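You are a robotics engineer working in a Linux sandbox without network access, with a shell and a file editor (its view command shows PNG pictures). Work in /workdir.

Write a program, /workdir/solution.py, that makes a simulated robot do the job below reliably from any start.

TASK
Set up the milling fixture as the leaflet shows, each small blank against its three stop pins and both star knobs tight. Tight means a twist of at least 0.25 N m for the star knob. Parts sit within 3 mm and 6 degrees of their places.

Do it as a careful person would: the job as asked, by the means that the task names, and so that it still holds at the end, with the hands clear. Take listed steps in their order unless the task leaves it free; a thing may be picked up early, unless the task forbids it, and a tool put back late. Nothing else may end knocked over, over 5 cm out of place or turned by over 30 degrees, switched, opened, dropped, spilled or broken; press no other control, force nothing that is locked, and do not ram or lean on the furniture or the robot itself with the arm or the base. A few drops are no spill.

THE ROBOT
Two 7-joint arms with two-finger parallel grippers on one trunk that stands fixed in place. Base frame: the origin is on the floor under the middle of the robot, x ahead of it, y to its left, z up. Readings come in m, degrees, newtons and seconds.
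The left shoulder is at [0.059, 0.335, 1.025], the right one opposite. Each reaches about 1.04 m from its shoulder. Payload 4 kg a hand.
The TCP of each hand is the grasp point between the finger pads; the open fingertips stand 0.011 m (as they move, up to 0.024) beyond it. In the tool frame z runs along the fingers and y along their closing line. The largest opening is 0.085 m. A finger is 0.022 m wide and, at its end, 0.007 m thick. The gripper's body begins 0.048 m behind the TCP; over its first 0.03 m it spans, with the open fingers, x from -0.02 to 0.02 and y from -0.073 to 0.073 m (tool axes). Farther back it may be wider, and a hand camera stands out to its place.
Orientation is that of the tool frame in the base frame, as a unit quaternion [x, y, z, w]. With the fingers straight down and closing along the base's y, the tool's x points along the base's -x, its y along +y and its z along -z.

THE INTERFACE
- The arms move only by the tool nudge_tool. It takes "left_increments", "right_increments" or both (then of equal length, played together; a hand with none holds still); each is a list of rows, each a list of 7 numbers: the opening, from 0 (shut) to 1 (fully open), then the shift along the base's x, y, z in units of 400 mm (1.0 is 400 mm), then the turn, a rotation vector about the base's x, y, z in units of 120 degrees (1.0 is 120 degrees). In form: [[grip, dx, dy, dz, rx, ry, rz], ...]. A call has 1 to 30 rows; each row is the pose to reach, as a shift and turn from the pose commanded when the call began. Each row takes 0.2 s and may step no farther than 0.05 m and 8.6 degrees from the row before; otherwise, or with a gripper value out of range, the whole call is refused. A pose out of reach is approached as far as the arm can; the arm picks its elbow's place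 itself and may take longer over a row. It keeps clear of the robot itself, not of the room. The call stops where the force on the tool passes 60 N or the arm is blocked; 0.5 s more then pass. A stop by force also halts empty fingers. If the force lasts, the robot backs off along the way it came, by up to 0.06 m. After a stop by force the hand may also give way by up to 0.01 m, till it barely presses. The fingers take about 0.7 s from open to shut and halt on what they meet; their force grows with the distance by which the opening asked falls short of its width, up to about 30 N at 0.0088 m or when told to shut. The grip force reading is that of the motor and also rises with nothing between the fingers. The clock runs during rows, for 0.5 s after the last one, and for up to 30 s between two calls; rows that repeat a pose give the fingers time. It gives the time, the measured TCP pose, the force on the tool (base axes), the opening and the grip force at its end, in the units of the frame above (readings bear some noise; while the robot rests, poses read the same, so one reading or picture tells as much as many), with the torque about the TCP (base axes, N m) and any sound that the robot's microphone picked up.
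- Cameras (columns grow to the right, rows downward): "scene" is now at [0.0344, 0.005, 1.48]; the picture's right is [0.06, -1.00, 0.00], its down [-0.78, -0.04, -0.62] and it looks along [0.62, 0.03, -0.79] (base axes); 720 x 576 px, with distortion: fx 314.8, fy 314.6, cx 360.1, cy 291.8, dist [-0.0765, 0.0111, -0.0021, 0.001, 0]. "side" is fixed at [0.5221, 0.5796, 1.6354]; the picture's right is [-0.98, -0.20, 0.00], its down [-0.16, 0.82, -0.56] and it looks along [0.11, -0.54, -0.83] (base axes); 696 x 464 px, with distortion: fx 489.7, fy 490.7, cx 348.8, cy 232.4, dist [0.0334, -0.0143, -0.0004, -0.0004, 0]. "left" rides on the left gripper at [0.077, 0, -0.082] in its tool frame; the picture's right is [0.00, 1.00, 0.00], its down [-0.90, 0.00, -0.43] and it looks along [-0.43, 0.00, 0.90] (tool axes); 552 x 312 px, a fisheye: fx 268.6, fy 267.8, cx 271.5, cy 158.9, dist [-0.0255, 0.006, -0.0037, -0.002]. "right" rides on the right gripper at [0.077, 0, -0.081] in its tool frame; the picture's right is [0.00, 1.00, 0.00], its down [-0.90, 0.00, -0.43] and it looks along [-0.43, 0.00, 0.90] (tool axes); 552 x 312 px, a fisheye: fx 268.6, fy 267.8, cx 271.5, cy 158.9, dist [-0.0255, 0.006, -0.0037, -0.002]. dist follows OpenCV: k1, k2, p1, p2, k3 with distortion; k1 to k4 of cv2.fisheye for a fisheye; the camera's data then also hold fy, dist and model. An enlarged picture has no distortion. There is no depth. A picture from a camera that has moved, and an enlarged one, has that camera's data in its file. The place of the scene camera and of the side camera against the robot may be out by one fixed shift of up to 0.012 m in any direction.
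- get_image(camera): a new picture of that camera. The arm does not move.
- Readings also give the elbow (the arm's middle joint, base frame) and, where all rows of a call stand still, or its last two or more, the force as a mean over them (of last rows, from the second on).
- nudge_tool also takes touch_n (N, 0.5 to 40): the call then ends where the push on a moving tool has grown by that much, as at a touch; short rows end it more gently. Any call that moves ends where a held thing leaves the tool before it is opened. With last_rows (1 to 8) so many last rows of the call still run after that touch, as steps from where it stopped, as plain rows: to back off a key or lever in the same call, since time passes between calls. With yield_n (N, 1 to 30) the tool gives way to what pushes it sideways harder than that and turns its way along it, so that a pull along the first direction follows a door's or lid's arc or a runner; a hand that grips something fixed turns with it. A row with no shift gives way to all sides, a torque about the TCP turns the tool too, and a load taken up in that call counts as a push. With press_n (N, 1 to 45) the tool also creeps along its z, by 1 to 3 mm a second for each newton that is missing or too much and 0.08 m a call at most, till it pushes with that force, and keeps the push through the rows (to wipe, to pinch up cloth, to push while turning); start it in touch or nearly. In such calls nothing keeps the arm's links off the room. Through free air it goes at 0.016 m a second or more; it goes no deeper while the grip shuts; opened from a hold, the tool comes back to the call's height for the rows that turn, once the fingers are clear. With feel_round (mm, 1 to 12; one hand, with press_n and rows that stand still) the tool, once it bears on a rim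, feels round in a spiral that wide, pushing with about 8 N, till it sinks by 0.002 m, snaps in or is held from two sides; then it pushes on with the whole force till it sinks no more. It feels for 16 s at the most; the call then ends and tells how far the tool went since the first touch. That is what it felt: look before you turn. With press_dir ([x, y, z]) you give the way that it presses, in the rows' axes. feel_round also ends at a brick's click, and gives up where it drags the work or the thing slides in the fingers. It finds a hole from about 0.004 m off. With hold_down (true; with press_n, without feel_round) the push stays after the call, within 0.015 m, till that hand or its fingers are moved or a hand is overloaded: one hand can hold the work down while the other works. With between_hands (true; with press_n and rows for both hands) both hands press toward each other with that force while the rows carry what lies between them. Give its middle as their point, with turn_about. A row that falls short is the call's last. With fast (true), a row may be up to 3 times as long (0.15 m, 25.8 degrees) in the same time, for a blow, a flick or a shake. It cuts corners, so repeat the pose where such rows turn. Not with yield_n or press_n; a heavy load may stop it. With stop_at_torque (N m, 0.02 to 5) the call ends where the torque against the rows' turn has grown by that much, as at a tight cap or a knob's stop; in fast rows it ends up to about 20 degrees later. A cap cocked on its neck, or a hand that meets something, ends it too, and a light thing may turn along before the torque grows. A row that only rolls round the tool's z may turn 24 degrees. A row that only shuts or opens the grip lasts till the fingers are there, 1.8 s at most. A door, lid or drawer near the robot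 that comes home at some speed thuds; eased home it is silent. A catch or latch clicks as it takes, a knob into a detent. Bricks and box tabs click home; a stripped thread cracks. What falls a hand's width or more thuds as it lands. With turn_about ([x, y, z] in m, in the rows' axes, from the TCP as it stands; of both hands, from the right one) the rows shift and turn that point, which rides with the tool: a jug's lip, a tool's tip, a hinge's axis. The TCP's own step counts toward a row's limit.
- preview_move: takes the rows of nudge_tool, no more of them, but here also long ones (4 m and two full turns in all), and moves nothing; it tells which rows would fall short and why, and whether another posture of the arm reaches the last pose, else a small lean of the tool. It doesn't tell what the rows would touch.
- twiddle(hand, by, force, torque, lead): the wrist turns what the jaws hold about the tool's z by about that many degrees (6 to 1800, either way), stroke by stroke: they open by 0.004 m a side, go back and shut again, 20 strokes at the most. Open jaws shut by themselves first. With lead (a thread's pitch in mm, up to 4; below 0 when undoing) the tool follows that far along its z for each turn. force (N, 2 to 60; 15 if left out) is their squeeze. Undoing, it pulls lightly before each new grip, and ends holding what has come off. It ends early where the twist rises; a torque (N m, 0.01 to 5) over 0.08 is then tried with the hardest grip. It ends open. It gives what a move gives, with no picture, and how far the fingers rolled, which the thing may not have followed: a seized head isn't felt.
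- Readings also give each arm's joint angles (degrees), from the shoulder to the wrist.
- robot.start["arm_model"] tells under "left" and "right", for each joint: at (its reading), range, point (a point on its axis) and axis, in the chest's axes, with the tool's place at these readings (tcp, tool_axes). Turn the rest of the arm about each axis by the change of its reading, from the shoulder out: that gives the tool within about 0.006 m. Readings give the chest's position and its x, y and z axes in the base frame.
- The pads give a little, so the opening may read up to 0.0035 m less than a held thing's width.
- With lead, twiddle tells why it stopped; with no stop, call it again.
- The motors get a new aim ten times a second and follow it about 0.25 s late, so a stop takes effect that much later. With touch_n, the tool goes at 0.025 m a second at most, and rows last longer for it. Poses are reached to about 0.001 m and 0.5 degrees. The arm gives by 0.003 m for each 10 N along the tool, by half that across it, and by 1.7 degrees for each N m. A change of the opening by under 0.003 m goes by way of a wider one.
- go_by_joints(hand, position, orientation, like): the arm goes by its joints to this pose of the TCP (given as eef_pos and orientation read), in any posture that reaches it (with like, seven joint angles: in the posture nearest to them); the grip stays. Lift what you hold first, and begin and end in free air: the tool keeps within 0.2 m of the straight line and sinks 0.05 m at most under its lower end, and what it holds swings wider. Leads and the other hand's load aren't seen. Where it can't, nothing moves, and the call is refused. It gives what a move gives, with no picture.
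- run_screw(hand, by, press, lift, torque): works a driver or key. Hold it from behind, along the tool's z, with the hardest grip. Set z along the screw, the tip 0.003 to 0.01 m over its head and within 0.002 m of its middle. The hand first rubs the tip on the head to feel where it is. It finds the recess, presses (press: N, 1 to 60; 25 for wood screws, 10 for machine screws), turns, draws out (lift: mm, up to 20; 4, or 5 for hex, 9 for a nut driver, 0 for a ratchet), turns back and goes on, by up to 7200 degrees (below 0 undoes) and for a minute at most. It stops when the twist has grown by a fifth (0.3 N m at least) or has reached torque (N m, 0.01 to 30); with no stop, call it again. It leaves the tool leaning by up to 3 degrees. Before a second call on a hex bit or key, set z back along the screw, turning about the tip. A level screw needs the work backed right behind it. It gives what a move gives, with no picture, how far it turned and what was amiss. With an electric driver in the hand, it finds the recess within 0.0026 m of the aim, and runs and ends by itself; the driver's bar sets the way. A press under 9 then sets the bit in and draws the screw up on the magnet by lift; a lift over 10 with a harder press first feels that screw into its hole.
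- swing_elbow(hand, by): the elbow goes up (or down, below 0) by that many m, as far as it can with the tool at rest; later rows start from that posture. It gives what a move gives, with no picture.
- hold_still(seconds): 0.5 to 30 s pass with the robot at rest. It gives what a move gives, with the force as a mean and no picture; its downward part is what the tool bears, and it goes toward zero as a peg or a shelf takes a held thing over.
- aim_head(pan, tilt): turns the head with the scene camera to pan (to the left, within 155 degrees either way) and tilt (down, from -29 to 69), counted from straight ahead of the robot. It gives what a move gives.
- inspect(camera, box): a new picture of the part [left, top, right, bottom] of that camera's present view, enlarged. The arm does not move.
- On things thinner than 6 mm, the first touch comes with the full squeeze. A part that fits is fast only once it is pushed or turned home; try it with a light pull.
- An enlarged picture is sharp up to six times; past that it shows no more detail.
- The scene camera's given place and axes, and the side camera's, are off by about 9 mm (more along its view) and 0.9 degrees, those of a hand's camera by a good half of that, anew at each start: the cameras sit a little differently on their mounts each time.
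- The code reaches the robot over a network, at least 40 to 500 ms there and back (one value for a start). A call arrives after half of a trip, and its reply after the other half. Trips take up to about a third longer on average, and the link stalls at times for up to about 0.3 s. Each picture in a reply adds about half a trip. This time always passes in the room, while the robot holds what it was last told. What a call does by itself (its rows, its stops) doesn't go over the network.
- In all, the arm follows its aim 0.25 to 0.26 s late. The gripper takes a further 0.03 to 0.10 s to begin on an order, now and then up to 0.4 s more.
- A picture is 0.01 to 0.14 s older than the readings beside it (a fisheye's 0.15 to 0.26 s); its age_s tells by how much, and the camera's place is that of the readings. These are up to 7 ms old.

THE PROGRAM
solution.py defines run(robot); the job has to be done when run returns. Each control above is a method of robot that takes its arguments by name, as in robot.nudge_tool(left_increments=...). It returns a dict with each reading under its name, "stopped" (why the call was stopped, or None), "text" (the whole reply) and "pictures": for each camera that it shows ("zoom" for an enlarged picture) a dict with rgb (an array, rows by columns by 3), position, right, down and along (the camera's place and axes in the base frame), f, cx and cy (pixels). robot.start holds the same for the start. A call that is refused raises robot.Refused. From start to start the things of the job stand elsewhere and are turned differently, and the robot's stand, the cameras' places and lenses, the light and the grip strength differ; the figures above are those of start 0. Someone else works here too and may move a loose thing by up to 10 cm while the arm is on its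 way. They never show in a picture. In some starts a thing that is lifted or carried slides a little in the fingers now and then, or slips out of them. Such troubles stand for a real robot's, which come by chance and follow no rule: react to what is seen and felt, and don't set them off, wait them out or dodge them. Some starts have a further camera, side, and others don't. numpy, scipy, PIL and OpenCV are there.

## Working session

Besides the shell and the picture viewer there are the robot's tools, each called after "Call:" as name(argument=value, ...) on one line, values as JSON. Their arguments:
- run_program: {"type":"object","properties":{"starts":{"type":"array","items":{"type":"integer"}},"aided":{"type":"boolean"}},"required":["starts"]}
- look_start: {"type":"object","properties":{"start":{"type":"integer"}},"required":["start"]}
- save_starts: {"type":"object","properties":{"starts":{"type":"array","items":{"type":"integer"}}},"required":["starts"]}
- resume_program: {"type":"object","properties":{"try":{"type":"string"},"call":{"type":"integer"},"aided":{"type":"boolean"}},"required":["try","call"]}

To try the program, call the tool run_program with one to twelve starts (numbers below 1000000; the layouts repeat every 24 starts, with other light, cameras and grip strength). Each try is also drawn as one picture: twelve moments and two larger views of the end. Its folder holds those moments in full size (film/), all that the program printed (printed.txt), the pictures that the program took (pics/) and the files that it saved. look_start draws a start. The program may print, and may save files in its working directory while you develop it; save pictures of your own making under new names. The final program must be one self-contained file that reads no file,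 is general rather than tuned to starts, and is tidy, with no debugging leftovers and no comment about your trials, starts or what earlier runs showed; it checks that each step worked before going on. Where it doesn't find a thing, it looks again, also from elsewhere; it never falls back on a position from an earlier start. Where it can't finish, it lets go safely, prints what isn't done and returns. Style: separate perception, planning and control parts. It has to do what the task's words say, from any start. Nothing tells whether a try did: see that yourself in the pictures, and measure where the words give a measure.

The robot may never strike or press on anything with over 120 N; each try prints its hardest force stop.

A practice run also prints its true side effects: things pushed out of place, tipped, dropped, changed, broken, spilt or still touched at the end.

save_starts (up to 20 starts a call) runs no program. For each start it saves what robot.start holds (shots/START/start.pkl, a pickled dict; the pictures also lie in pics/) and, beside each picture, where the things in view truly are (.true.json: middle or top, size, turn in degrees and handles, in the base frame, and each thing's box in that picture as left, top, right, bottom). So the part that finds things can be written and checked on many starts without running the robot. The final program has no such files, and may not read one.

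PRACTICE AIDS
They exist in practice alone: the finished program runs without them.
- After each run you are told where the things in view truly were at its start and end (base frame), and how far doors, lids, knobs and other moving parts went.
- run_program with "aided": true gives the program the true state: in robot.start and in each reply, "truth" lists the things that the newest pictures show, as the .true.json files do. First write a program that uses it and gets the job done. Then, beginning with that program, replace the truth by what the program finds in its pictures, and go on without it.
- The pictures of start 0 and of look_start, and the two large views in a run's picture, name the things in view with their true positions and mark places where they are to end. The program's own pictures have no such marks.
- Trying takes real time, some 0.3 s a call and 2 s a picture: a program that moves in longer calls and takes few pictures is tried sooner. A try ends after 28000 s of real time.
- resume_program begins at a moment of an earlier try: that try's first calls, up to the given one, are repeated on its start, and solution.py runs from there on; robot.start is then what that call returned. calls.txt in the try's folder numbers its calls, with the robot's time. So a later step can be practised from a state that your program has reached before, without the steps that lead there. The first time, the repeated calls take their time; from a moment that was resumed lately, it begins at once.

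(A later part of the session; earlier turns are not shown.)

View /tmp/ends053.png

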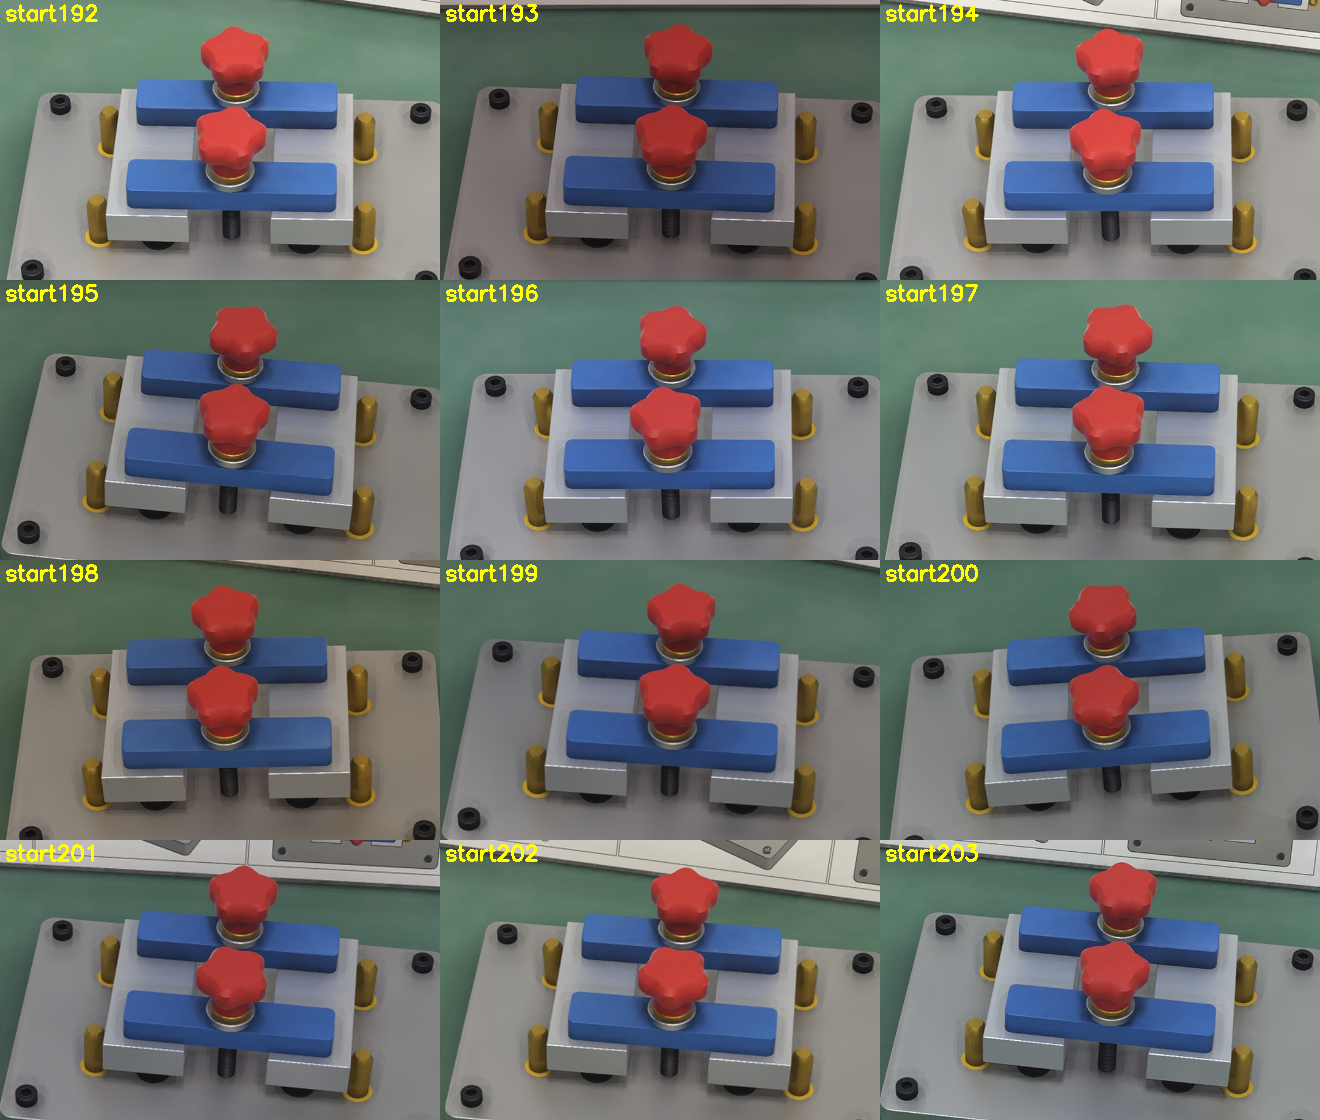

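View /tmp/p38.png

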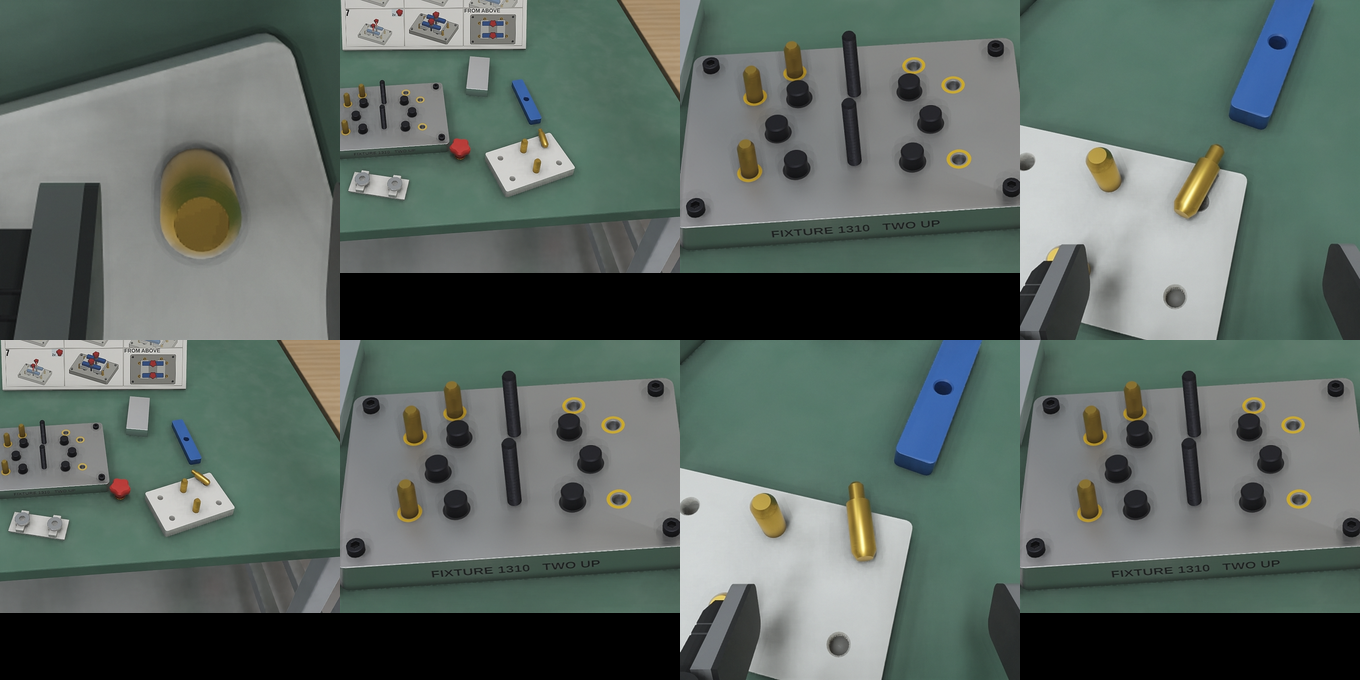

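```bash
cd /workdir; cat src/b_perception.py | head -290
```

```text
# ======================================================================================================
# Perception: pictures in, poses out
# ======================================================================================================

# Weights on log R, G, B that are high on a colour and low round it. Grey things reflect whatever is
# near, so their edges count in either sense.
COLOUR_CUES = {'black': (-0.33, -0.34, -0.33), 'brass': (0.5, 0.0, -1.0), 'yellow': (0.5, 0.5, -1.0),
               'blue': (-0.6, -0.4, 1.0), 'red': (1.0, -1.0, 0.0), 'white': (1.0, -0.7, 0.3),
               'bright': (0.66, 0.67, 0.67)}
# log(R/G) and log(B/G) of each colour, less those of the green bench top.
CHROMA = {'bench': (0.0, 0.0), 'grey': (0.3, 0.2), 'red': (1.3, 0.25), 'blue': (-0.2, 0.65),
          'brass': (0.5, -0.55)}
# The same for telling a whole part from all that may lie round it.
MASK_CUES = {'black': (0.7, -2.0, 0.3), 'brass': (0.7, 0.3, -1.0), 'red': (0.8, -0.2, -0.6), 'blue': (-1.0, 0.0, 1.0)}
FAINTEST_EDGE = 0.04


class View:
    """An enlarged, undistorted picture with the corrected pose of its camera."""

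    def __init__(self, picture, mount):
        self.log_rgb = np.log(picture['rgb'].astype(np.float32) + 10)
        self.reported = np.eye(4)
        axes = np.c_[picture['right'], picture['down'], picture['along']]
        self.reported[:3, :3] = Rotation.from_matrix(axes).as_matrix()
        self.reported[:3, 3] = np.array(picture['position']) * 1000
        self.pose = self.reported @ mount
        self.focal = picture['f']
        self.centre = np.array([picture['cx'], picture['cy']])
        self.hidden = np.zeros(self.log_rgb.shape[:2], np.uint8)

    def project(self, points, pose=None):
        pose = self.pose if pose is None else pose
        local = (points - pose[:3, 3]) @ pose[:3, :3]
        return local[..., :2] / np.maximum(local[..., 2:], 1.0) * self.focal + self.centre

    def pixels_per_mm(self, point):
        return self.focal / max((point - origin(self.pose)) @ self.pose[:3, 2], 1.0)

    def hiding(self, solids, margin):
        """This view with the silhouettes of convex solids, each given by its points, left out."""
        view = copy.copy(self)
        view.hidden = self.hidden.copy()
        for points in solids:
            corners = cv2.convexHull(np.round(self.project(points)).astype(np.int32))
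            cv2.fillConvexPoly(view.hidden, corners, 1)
            cv2.polylines(view.hidden, [corners], True, 1, 2 * margin + 1)
        return view

    def shows(self, pixels):
        height, width = self.hidden.shape
        column, row = np.round(pixels[..., 0]).astype(int), np.round(pixels[..., 1]).astype(int)
        inside = (column >= 2) & (column < width - 2) & (row >= 2) & (row < height - 2)
        return inside & (self.hidden[row.clip(0, height - 1), column.clip(0, width - 1)] == 0)

    def colours_at(self, points):
        return sample(self.log_rgb, self.project(points))


def sample(image, pixels):
    where = [pixels[..., 1], pixels[..., 0]]
    return np.stack([map_coordinates(image[..., k], where, order=1, mode='nearest') for k in range(3)], -1)


def disc(size):
    return cv2.getStructuringElement(cv2.MORPH_ELLIPSE, (int(size) | 1,) * 2)


def contrast(inside, outside, colour):
    """How much of an edge of that colour lies between two log colours."""
    if colour in COLOUR_CUES:
        return (inside - outside) @ np.float32(COLOUR_CUES[colour])
    step = inside - outside
    return np.abs(step.mean(-1)) + np.abs(step[..., 0] + step[..., 2] - 2 * step[..., 1]) / 2


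def find_edges(view, pixels, normals, reach, colour):
    """For each pixel, the offset along its normal to the best edge within reach, and its strength."""
    steps = np.arange(-np.ceil(reach) - 1.25, np.ceil(reach) + 1.3, 0.25)
    smooth = cv2.GaussianBlur(view.log_rgb, (0, 0), 0.7)
    profile = sample(smooth, pixels[:, None] + steps[:, None] * normals[:, None])
    strength = contrast(profile[:, :-10], profile[:, 10:], colour)
    offsets = steps[5:-5]
    best = np.argmax(strength * (1 - 0.3 * (offsets / offsets[-1]) ** 2), axis=1)
    return offsets[best], strength[np.arange(len(best)), best]


def silhouette(view, pose, hull, count, longest=np.inf):
    """Points round the silhouette of a convex hull (in its own frame) and their normals in the picture."""
    pixels = view.project(apply(pose, hull))
    first = cv2.convexHull(pixels.astype(np.float32), returnPoints=False)[:, 0]
    second = np.roll(first, -1)
    sides = pixels[second] - pixels[first]
    lengths = np.linalg.norm(sides, axis=1) + 1e-9
    used = lengths * (np.linalg.norm(hull[second, :2] - hull[first, :2], axis=1) < longest)
    ends = np.cumsum(used)
    along = (np.arange(count) + 0.5) / count * ends[-1]
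    side = np.searchsorted(ends, along)
    share = ((ends[side] - along) / lengths[side])[:, None]
    normals = sides[side, ::-1] * [1, -1] / lengths[side, None]
    return hull[first[side]] * share + hull[second[side]] * (1 - share), normals


def outline(view, kind, pose):
    """The edges by which a thing shows: its silhouette and the rim of its bore."""
    points, normals = silhouette(view, pose, kind.hull, 120 if kind.length > 50 else 72,
                                 longest=4.0 if kind is KNOB else np.inf)
    if kind.bore:
        rim, outward = silhouette(view, pose, circle(kind.bore, kind.height), 36)
        points, normals = np.r_[points, rim], np.r_[normals, -outward]
    return points, normals


def nudged(pose, values):
    """The pose of a level thing, shifted along x, y and z and turned about the upright."""
    return shift(*values[:3]) @ turn_about(origin(pose), (0, 0, values[3])) @ pose


def search_outline(view, kind, poses, step):
    """The one of these nearby poses at which the outline lies best on edges."""
    points, normals = outline(view, kind, poses[len(poses) // 2])
    spread = max(1.0, 0.6 * step * view.pixels_per_mm(origin(poses[0])))
    smooth = cv2.GaussianBlur(view.log_rgb, (0, 0), 0.6 * spread)
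    pixels = view.project(np.stack([apply(pose, points) for pose in poses]))
    strength = contrast(sample(smooth, pixels - spread * normals), sample(smooth, pixels + spread * normals),
                        kind.colour)
    return poses[np.argmax((np.sqrt(strength.clip(0, 0.6)) * view.shows(pixels)).sum(axis=1))]


def edge_support(view, kind, pose):
    """The share of the visible outline that lies on an edge in the picture."""
    points, normals = outline(view, kind, pose)
    pixels = view.project(apply(pose, points))
    visible = view.shows(pixels)
    near = max(1.2, 0.55 * view.pixels_per_mm(origin(pose)))
    offsets, strength = find_edges(view, pixels, normals, 2.5 * near, kind.colour)
    good = visible & (np.abs(offsets) <= near) & (strength > FAINTEST_EDGE)
    return good.sum() / max(visible.sum(), 0.3 * len(points))


def fit_outline(view, kind, start):
    """Moves a pose until the outline lies on the picture's edges. Only a blank on the plate may rise or sink."""
    values = np.zeros(4)
    free = np.array([True, True, kind is BLANK_ON_PLATE, kind.period > 0])
    scale = view.pixels_per_mm(origin(start))
    for reach in (max(3.0, 1.6 * scale), max(2.0, 1.0 * scale), max(2.0, 0.6 * scale)):
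        points, normals = outline(view, kind, nudged(start, values))
        pixels = view.project(apply(nudged(start, values), points))
        offsets, strength = find_edges(view, pixels, normals, reach, kind.colour)
        edges = pixels + offsets[:, None] * normals
        weight = view.shows(pixels) * (strength > FAINTEST_EDGE)

        def misfit(guess):
            gaps = view.project(apply(nudged(start, free * guess), points)) - edges
            return np.r_[(gaps * normals).sum(axis=1) * weight, 0.02 * guess]

        values = free * least_squares(misfit, values, loss='cauchy', f_scale=reach / 4, max_nfev=12).x
    return nudged(start, values)


def locate(view, thing, reach):
    """Finds a standing thing within reach of where it is expected: its pose and its edge support."""
    kind = thing.kind
    step, swing = max(1.0, reach / 10), 36.0 if kind is KNOB else 6.0
    offsets = np.arange(-np.ceil(reach / step), np.ceil(reach / step) + 1) * step
    turns = np.linspace(-swing, swing, 2 * int(swing * kind.length / 250) + 3) if kind.period else [0.0]
    headings = [nudged(thing.pose, (0, 0, 0, angle)) for angle in turns]
    poses = [shift(x, y) @ pose for pose in headings for x in offsets for y in offsets]
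    pose = fit_outline(view, kind, search_outline(view, kind, poses, step))
    return pose, edge_support(view, kind, pose)


# ---- The plate's rings, which also calibrate the cameras ----------------------------------------------

class Plan:
    """Views redrawn as seen from straight above, true to scale at one height."""

    def __init__(self, views, low, high, z, pitch):
        self.low, self.z, self.pitch = np.asarray(low, float), z, pitch
        x, y = np.meshgrid(np.arange(low[0], high[0], pitch), np.arange(low[1], high[1], pitch))
        self.points = np.stack([x, y, np.full_like(x, z)], axis=-1)
        self.log_rgb = np.zeros(self.points.shape, np.float32)
        self.seen = np.zeros(x.shape, bool)
        for view in views:
            pixels = view.project(self.points).astype(np.float32)
            shown = view.shows(pixels)
            blur = max(0.6, 0.4 * pitch * view.pixels_per_mm(self.points.mean(axis=(0, 1))))
            colours = cv2.remap(cv2.GaussianBlur(view.log_rgb, (0, 0), blur), pixels, None, cv2.INTER_LINEAR)
            if (shown & self.seen).any():
                colours += np.median((self.log_rgb - colours)[shown & self.seen], axis=0)
            self.log_rgb[shown & ~self.seen] = colours[shown & ~self.seen]
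            self.seen |= shown

    def place(self, cell):
        return self.low + np.asarray(cell) * self.pitch

    def blobs(self, mask, thinnest):
        """The points of each connected patch of the mask, without its parts that are thinner than given."""
        mask = cv2.morphologyEx(np.uint8(mask), cv2.MORPH_OPEN, np.ones((int(thinnest / self.pitch),) * 2))
        count, labels = cv2.connectedComponents(mask)
        return [self.points[labels == label] for label in range(1, count)]

    def wider_than(self, width, mask):
        """The parts of the mask that hold a disc this wide, if it goes on in the same way beyond the plan."""
        radius = int(width / 2 / self.pitch)
        middles = distance_transform_edt(np.pad(mask, radius, mode='edge')) > radius
        return middles.any() & (distance_transform_edt(~middles) <= radius)[radius:-radius, radius:-radius]

    def covered_by(self, thing, margin=0.0):
        flat = self.points.copy()
        flat[..., 2] = -1000
        return distance_to(thing, flat) < margin


def find_plate(view, low, high, z):
    """The plate's rough pose, from the pattern of its six yellow rings; None if they don't show."""
    plan = Plan([view], low, high, z, 1.5)
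    yellow = plan.log_rgb @ np.float32(COLOUR_CUES['yellow'])
    spots = (cv2.GaussianBlur(yellow, (0, 0), 4.8) - cv2.GaussianBlur(yellow, (0, 0), 10)) * plan.seen
    rows, columns = np.nonzero((spots == cv2.dilate(spots, np.ones((13, 13)))) & (spots > 0.03))
    strongest = np.argsort(-spots[rows, columns])[:70]
    found = plan.place(np.c_[columns, rows][strongest]) @ [1, 1j]
    pattern = np.array(PIN_HOLES) @ [1, 1j]
    best, least = None, 20.0
    for (a, b), (p, q) in itertools.product([(2, 5), (1, 4), (0, 5)], itertools.permutations(found, 2)):
        factor = (q - p) / (pattern[b] - pattern[a])
        if abs(abs(factor) - 1) < 0.15:
            gaps = np.abs((p + factor * (pattern - pattern[a]))[:, None] - found)
            misses = gaps.min(axis=1).clip(0, 8)
            if misses.sum() < least:
                best, least = (pattern[misses < 8], found[gaps.argmin(axis=1)][misses < 8]), misses.sum()
    if best is None:
        return None
    factor, middle = np.polyfit(*best, 1)
    # A pattern that looks too large lies nearer to the camera than was assumed.
    camera = origin(view.pose)
    place = camera + ([middle.real, middle.imag, z] - camera) / abs(factor)
    return shift(*place) @ turn(z=np.angle(factor, deg=True))


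def plate_area(plate, size=110):
    return plate[:2, 3] - size, plate[:2, 3] + size, plate[2, 3]


@dataclass
class Sighting:
    """The rings that one picture shows."""
    camera: str
    view: View
    rings: np.ndarray           # their places on the plate
    pixels: np.ndarray

    def gaps(self, plate, mount):
        return self.view.project(apply(plate, self.rings), self.view.reported @ mount) - self.pixels


def sight_rings(camera, view, rough):
    """Finds the rings of a plate whose pose is roughly known; None if too few show."""
    plate = find_plate(view, *plate_area(rough, 140))
    rings, pixels = [], []
    for index, ring in enumerate(RINGS if plate is not None else []):
        radius, colour = (8.35, 'yellow') if index < len(PIN_HOLES) else (9.4, 'black')
        flat = Kind('ring', 2 * radius, 2 * radius, 0, radius, colour, period=0, hull=circle(radius, 0, 40))
        pose, support = locate(view, Thing(flat, plate @ shift(*ring)), 4.0)
        if support > 0.7 and view.shows(view.project(apply(pose, flat.hull))).mean() > 0.8:
            rings.append(ring)
            pixels.append(view.project(origin(pose)))
    return Sighting(camera, view, np.array(rings), np.array(pixels)) if len(rings) >= 5 else None


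def small_motion(values):
    return shift(*values[:3]) @ turn(*values[3:6])


def calibrate_hands(sightings, plate):
    """The plate's exact pose and each hand camera's error of mount; None if the sightings don't agree."""
    cameras = sorted({sighting.camera for sighting in sightings})

    def unpack(values):
        mounts = {camera: small_motion(values[4 + 6 * k:]) for k, camera in enumerate(cameras)}
        return shift(*values[:3]) @ plate @ turn(z=values[3]), mounts

    def misfit(values):
        pose, mounts = unpack(values)
        gaps = [sighting.gaps(pose, mounts[sighting.camera]) for sighting in sightings]
        # The noise of a pose reading moves all rings of a picture together, so their mean counts less.
        gaps = [(gap - 0.8 * gap.mean(axis=0)).ravel() for gap in gaps]
        return np.concatenate(gaps + [values[4:] * np.tile([0.02] * 3 + [0.2] * 3, len(cameras))])

    fit = least_squares(misfit, np.zeros(4 + 6 * len(cameras)), loss='soft_l1', f_scale=0.3)
```

```bash
cd /workdir; cat src/b_perception.py | tail -n +291
```

```text
    return unpack(fit.x) if np.median(np.abs(fit.fun)) < 0.8 else None


def calibrate_fixed_camera(sighting, plate):
    """The error of mount of a camera, from its sighting of a plate whose pose is known."""
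    def misfit(values):
        return np.r_[sighting.gaps(plate, small_motion(values)).ravel() / 0.3, values[:3] / 12, values[3:] / 0.9]

    return small_motion(least_squares(misfit, np.zeros(6), loss='soft_l1', f_scale=2.0).x)


def registered(view, plate):
    """The view with its last bit of error taken out, by the studs and corner screws that it shows."""
    offsets = []
    for mark in fixture_things(plate):
        if mark.kind in (STUD, SCREW) and view.shows(view.project(apply(mark.pose, mark.kind.hull))).mean() > 0.8:
            pose, support = locate(view, mark, 2.0)
            if support > 0.85:
                offsets.append(origin(mark.pose) - origin(pose))
    view = copy.copy(view)
    view.pose = shift(*np.median(offsets or np.zeros((1, 3)), axis=0)) @ view.pose
    return view


# ---- The survey of the bench ---------------------------------------------------------------------------

class ColourPlan(Plan):
    """A plan whose cells are sorted by colour, with the bench top as the reference."""

    def __init__(self, views, low, high, z, pitch=2.0):
        super().__init__(views, low, high, z, pitch)
        chroma = self.log_rgb[..., [0, 2]] - self.log_rgb[..., [1]]
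        greenest = self.seen & (chroma.sum(-1) <= np.percentile(chroma.sum(-1)[self.seen], 40))
        chroma -= np.median(chroma[greenest], axis=0)
        self.light = self.log_rgb.mean(-1) - np.median(self.log_rgb[greenest].mean(-1))
        nearest = np.argmin([np.linalg.norm(chroma - value, axis=-1) for value in CHROMA.values()], axis=0)
        self.masks = {name: (nearest == k) & self.seen for k, name in enumerate(CHROMA)}
        self.masks['black'] = (self.light < -0.45) & self.masks['grey']
        light = np.uint8((self.light > 0.15) & self.masks['grey'])
        self.masks['white'] = cv2.morphologyEx(light, cv2.MORPH_CLOSE, disc(1.4 * BUTTON.width / pitch)) > 0
        self.masks['grey'] &= ~self.masks['black']


def match_rectangles(plan, mask, kind, count):
    """Rough poses of the places where the mask is most like the top of this kind of thing."""
    size = int(np.hypot(kind.length, kind.width) / 2 / plan.pitch) + 5
    x, y = np.meshgrid(*[np.arange(-size, size + 1) * plan.pitch] * 2)
    cells = np.stack([x, y, np.full_like(x, -1000)], axis=-1)
    angles = np.arange(0, 180, 6) if kind.period == 180 else [0]
    scores = []
    for angle in angles:
        distance = distance_to(Thing(kind, turn(z=angle)), cells)
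        inside, border = distance < -1.5, (distance > 1.5) & (distance < 7)
        kernel = np.float32(inside / inside.sum() - 0.7 * border / border.sum())
        scores.append(cv2.filter2D(mask.astype(np.float32), -1, kernel, borderType=cv2.BORDER_CONSTANT))
    best, score = np.argmax(scores, axis=0), np.max(scores, axis=0)
    poses = []
    while len(poses) < count and score.max() > 0.45:
        row, column = np.unravel_index(score.argmax(), score.shape)
        poses.append(shift(*plan.place((column, row)), plan.z - kind.height) @ turn(z=angles[best[row, column]]))
        score[plan.covered_by(Thing(kind, poses[-1]), 0.4 * kind.width)] = 0
    return poses


def best_view(views, point):
    """The picture that has this point nearest to its middle."""
    return min(views, key=lambda view: np.abs(view.project(point) / view.hidden.shape[::-1] - 0.5).max()
               + (not view.shows(view.project(point))))


def peg_in(view, hole):
    """The peg that seems to stand in a hole, by its colour and by its height or outline; or None."""
    ray = origin(view.pose) - origin(hole)
    from_above = ray[2] > 1.7 * np.hypot(*ray[:2])
    ground = np.median(view.colours_at(apply(hole, circle(16, 0, 16))), axis=0)
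    for kind, cue, least in ((PIN, 'yellow', 0.35), (BUTTON, 'black', 0.55)):
        foot, top, above = (np.median(contrast(view.colours_at(apply(hole, circle(3, z, 12))), ground, cue))
                            for z in (3, kind.height - 1, kind.height + 0.72 * kind.width))
        peg = Thing(kind, hole)
        if min(foot, top) > least and (locate(view, peg, 3.0)[1] > 0.7 if from_above else above < 0.82 * top):
            return peg
    return None


def find_at(view, goal):
    """The part that stands at or near its goal, or None."""
    if goal.kind.shank:
        peg = peg_in(view, goal.pose)
        return peg if peg and peg.kind is goal.kind else None
    for reach in (3.0, 10.0, 20.0):
        pose, support = locate(view, goal, reach)
        if support > 0.55:
            return Thing(goal.kind, pose)
    return None


class Survey:
    """What stands on the bench round the fixture, from pictures taken from afar."""

    def __init__(self, views, plate):
        self.plate = plate
        self.bench = plate[2, 3] - PLATE_THICKNESS
        self.low, self.high = work_area(plate)
        self.things = []
        fixture = [np.r_[rounded_box(160, 240, 8, 0), rounded_box(160, 240, 8, -4)],
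                   np.r_[rounded_box(104, 112, 8, 0), rounded_box(104, 112, 8, 46), rounded_box(104, 40, 19, 90)]]
        self.views = [view.hiding([apply(plate, solid) for solid in fixture], 1) for view in views]
        for hole in holes_in(self.find(RACK, 2)):
            self.things += filter(None, [peg_in(best_view(self.views, origin(hole)), hole)])
        self.find(KNOB, 2)
        self.find(CLAMP, 2)
        self.find(BLANK, 2)
        for tray in self.find(TRAY, 1):
            self.find_washers(tray)
        self.find_backdrop()

    def find(self, kind, count):
        plan = ColourPlan(self.views, self.low, self.high, self.bench + kind.height)
        mask = plan.masks[kind.colour] & ~plan.wider_than(170, plan.seen & ~plan.masks['bench'])
        for thing in self.things:
            mask &= ~plan.covered_by(thing, 2.0)
        found = []
        for pose in match_rectangles(plan, mask, kind, count + 4):
            pose, support = locate(best_view(self.views, origin(pose)), Thing(kind, pose), 20.0)
            if support > 0.55 and (kind is not BLANK or support > 0.75 and self.is_plain(Thing(kind, pose))):
                found.append((support, Thing(kind, pose)))
        kept = []
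        for _, thing in sorted(found, key=lambda entry: -entry[0]):
            if len(kept) < count and all(distance_to(other, origin(thing.pose)) > 0 for other in kept):
                kept.append(thing)
        self.things += kept
        return kept

    def is_plain(self, thing):
        """Tells a blank from the washer tray, which has much the same outline."""
        x, y = np.meshgrid(np.arange(-42.0, 43, 2), np.arange(-14.0, 15, 2))
        top = apply(thing.pose, np.stack([x, y, np.full_like(x, thing.kind.height)], axis=-1))
        light = best_view(self.views, origin(thing.pose)).colours_at(top).mean(-1)
        detail = cv2.GaussianBlur(light, (0, 0), 0.6) - cv2.GaussianBlur(light, (0, 0), 2.5)
        return np.percentile(np.abs(detail), 75) < 0.018

    def find_washers(self, tray):
        """Washers hardly show from afar, so each rib is taken to bear one until a hand has looked."""
        for slot in TRAY_SLOTS:
            self.things += [Thing(RIB, tray.pose @ shift(*slot)), Thing(WASHER, tray.pose @ shift(*slot, RIB.height))]

    def find_backdrop(self):
        """Large things behind the fixture, such as the leaflet's stand, as a row of tall obstacles."""
        plan = ColourPlan(self.views, (self.plate[0, 3] + 100, self.low[1]), self.high, self.bench)
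        mask = plan.seen & ~plan.masks['bench']
        for thing in self.things:
            mask &= ~plan.covered_by(thing, 1.6 * thing.kind.height)
        blobs = [blob for blob in plan.blobs(mask, 10) if len(blob) * plan.pitch ** 2 > 6000]
        for blob, y in itertools.product(blobs, np.arange(self.low[1], self.high[1], 40)):
            strip = blob[np.abs(blob[:, 1] - y) <= 20]
            if len(strip):
                low, high = strip.min(axis=0), strip.max(axis=0) + [50, 0, 0]
                kind = Kind('backdrop', *(high - low)[:2] + 2, 120, 1)
                self.things.append(Thing(kind, shift(*(low + high) / 2)))


def work_area(plate):
    """The low and high corner of the stretch of bench where the parts are looked for."""
    return plate[:2, 3] - [270, 470], plate[:2, 3] + [330, 470]


# ---- Parts that have fallen ------------------------------------------------------------------------------

def unexplained(view, kind, things, margin):
    """The view without the known things that could be taken for this kind of part."""
    alike = ('black', 'red', 'blue') if kind.colour == 'black' else (kind.colour, 'red')
    return view.hiding([thing.points() for thing in things if thing.kind.colour in alike], margin)


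def spot_fallen(view, kind, plate, things):
    """Rough places of the patches of a part's colour that no known thing explains, the likeliest first."""
    radius, area = kind.length / 2, 1.1 * kind.width * (kind.height + kind.shank)
    plan = ColourPlan([unexplained(view, kind, things, 2)], *work_area(plate),
                      plate[2, 3] - PLATE_THICKNESS + radius, 1.0)
    floors = [thing for thing in things if thing.kind.length > 50]
    camera, spots = origin(view.pose), []
    for blob in sorted(plan.blobs(plan.masks[kind.colour], 5), key=lambda blob: abs(np.log(len(blob) / area))):
        ray = camera + np.linspace(0.7, 1, 400)[:, None] * (blob.mean(axis=0) - camera)
        gaps = np.array([distance_to(floor, ray - [0, 0, radius + 0.5]) for floor in floors])
        met = np.argmax(gaps.min(axis=0) < 0)
        if 0.11 < len(blob) / area < 3.3 and floors[gaps[:, met].argmin()].kind.name != 'backdrop':
            spots.append(ray[met])
    return spots


def colour_masks(views, kind, point):
    """For each view, the pixels of the part that lies near a point."""
    cues, scales = [], [view.pixels_per_mm(point) for view in views]
    for view, scale in zip(views, scales):
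        cue = cv2.GaussianBlur(view.log_rgb, (0, 0), 1.5) @ np.float32(MASK_CUES[kind.colour])
        away = np.linalg.norm(np.indices(cue.shape)[::-1].transpose(1, 2, 0) - view.project(point), axis=-1)
        near = (away / scale < np.hypot(kind.height + kind.shank, kind.width) / 2 + 13) & (view.hidden == 0)
        cues.append(np.where(near, cue, -np.inf))
    peaks = [np.sort(cue, axis=None)[-int(0.15 * (kind.width * scale) ** 2):][0] for cue, scale in zip(cues, scales)]
    masks = []
    for cue, peak, scale in zip(cues, peaks, scales):
        mask = np.uint8(cue > max(peak, np.median(peaks)) - 0.6)
        for operation, size in ((cv2.MORPH_CLOSE, 1.5), (cv2.MORPH_OPEN, 3.5), (cv2.MORPH_CLOSE, 4.0)):
            mask = cv2.morphologyEx(mask, operation, disc(size * scale))
        contours = cv2.findContours(mask, cv2.RETR_EXTERNAL, cv2.CHAIN_APPROX_SIMPLE)[0]
        areas = list(map(cv2.contourArea, contours))
        large = [contour for contour, area in zip(contours, areas) if area > 0.3 * max(areas)]
        masks.append(cv2.drawContours(np.zeros_like(mask), large, -1, 1, cv2.FILLED) > 0)
    return masks


def locate_fallen(views, kind, point, things):
    """A part that lies in any way near a point, from close views, and the share of its area that misfits."""
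    views = [unexplained(view, kind, things, 4) for view in views]
    masks = colour_masks(views, kind, point)
    centres = [(view, np.argwhere(mask).mean(axis=0)[::-1]) for view, mask in zip(views, masks) if mask.any()]
    if len(centres) < 2:
        return None, np.inf
    point = least_squares(lambda guess: np.ravel([view.project(guess) - seen for view, seen in centres]), point).x
    level, near = point[2] + kind.length / 2, [thing for thing in things if distance_to(thing, point) < 45]
    views = [view.hiding([thing.points().clip([-np.inf, -np.inf, level]) for thing in things if thing.top > level], 2)
             for view in views]
    rim = max((hole[2, 3] for hole in holes_in(things) if np.linalg.norm(hole[:2, 3] - point[:2]) < 8), default=0)

    def pose_of(values):
        return (shift(*point + values[:3]) @ turn(z=5 * values[3]) @ turn(y=5 * values[4])
                @ shift(z=0.37 * kind.shank - kind.height / 2))

    def misfit(values):
        head, *shank = (apply(pose_of(values), solid) for solid in kind.solids)
        solids = [head] + [points.clip([-np.inf, -np.inf, rim]) for points in shank]
        wrong = 0.0
        for view, mask in zip(views, masks):
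            drawn = np.zeros(mask.shape, np.uint8)
            for solid in solids:
                cv2.fillConvexPoly(drawn, cv2.convexHull(np.int32(8 * view.project(solid))), 1, shift=3)
            wrong += np.count_nonzero((drawn != mask) & (view.hidden == 0))
        sunk = -clearance(np.concatenate(solids), near, 0.0)
        return wrong / sum(map(np.count_nonzero, masks)) + 0.04 * max(0.0, sunk - 0.5)

    def refined(start):
        return minimize(misfit, start, method='Nelder-Mead',
                        options={'initial_simplex': start + 2 * np.eye(6, 5), 'xatol': 0.05, 'fatol': 0.001}).x

    starts = [np.array([0, 0, 0, yaw, pitch]) / 5 for pitch in range(0, 181, 30)
              for yaw in range(0, 360, 20 if pitch % 180 else 360)]
    best = min(map(refined, sorted(starts, key=misfit)[:5] + [starts[0], starts[-1]]), key=misfit)
    best = min(best, refined(best + np.array([0, 0, 0, 0, 180]) / 5), key=misfit)
    return settled(Thing(kind, pose_of(best)), things), misfit(best)


def settled(part, things):
    """The part exactly upright, level or upside down and on its floor, if it was measured nearly so."""
    axis, middle = part.pose[:3, 2], [0, 0, part.kind.height / 2]
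    angle = tilt(part.pose)
    if abs(wrap(angle, 90)) < min(10, 300 / part.kind.height):
        angle -= wrap(angle, 90)
    yaw = np.degrees(np.arctan2(axis[1], axis[0]))
    pose = shift(*apply(part.pose, middle)) @ turn(z=yaw) @ turn(y=angle) @ inverse(shift(*middle))
    gap = Thing(part.kind, pose).surface()[:, 2].min() - floor_under(apply(pose, middle), things)
    return Thing(part.kind, raised(pose, -gap) if abs(gap) < 2.5 else pose)


def find_flat(view, kind, low, high, things):
    """A part that lies flat on anything within a rectangle and is not among the things, or None."""
    view = view.hiding([thing.points() for thing in things if thing.kind is kind], 2)
    best, most = None, 0.6
    for x, y in itertools.product(np.arange(low[0], high[0], 16), np.arange(low[1], high[1], 16)):
        pose, support = locate(view, Thing(kind, shift(x, y, floor_under([x, y], things))), 10.0)
        if support > most and abs(floor_under(origin(pose), things) - pose[2, 3]) < 1:
            best, most = Thing(kind, pose), support
    return best
```

```bash
cd /workdir; md5sum solution.py runs/052_start44/solution.py runs/053_start203/solution.py; grep -nE "truth|pickle|imwrite|imread|[^._a-z]open\(|time\.sleep|print\(" solution.py; cat runs/05[23]_start*/printed.txt | sort | uniq -c; for k in slipped snug "not where"; do echo "$k: $(grep -l "$k" runs/05[23]_start*/printed.txt | wc -l) tries"; done
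```

```text
a66cd03be8980fe986a7c826e594e81f  solution.py
a66cd03be8980fe986a7c826e594e81f  runs/052_start44/solution.py
a66cd03be8980fe986a7c826e594e81f  runs/053_start203/solution.py
1777:    def open(self, goals):
1786:                print(f'Trying again, as {trouble}.')
1922:        print(f'Stopped, as {trouble}. Not fitted:', ', '.join(f'{count} x {name}' for count, name in missing if count))
1933:        print('The fixture is set up.')
     24 The fixture is set up.
      2 Trying again, as a bridge clamp slipped out of the fingers.
      4 Trying again, as a rest button slipped out of the fingers.
      1 Trying again, as a stop pin slipped out of the fingers.
      3 Trying again, as the bridge clamp is not where it should be.
      9 Trying again, as the small blank does not lie snug against its pins.
      1 Trying again, as the small blank is not where it should be.
      2 Trying again, as the stop pin did not go home.
slipped: 4 tries
snug: 8 tries
not where: 4 tries
```

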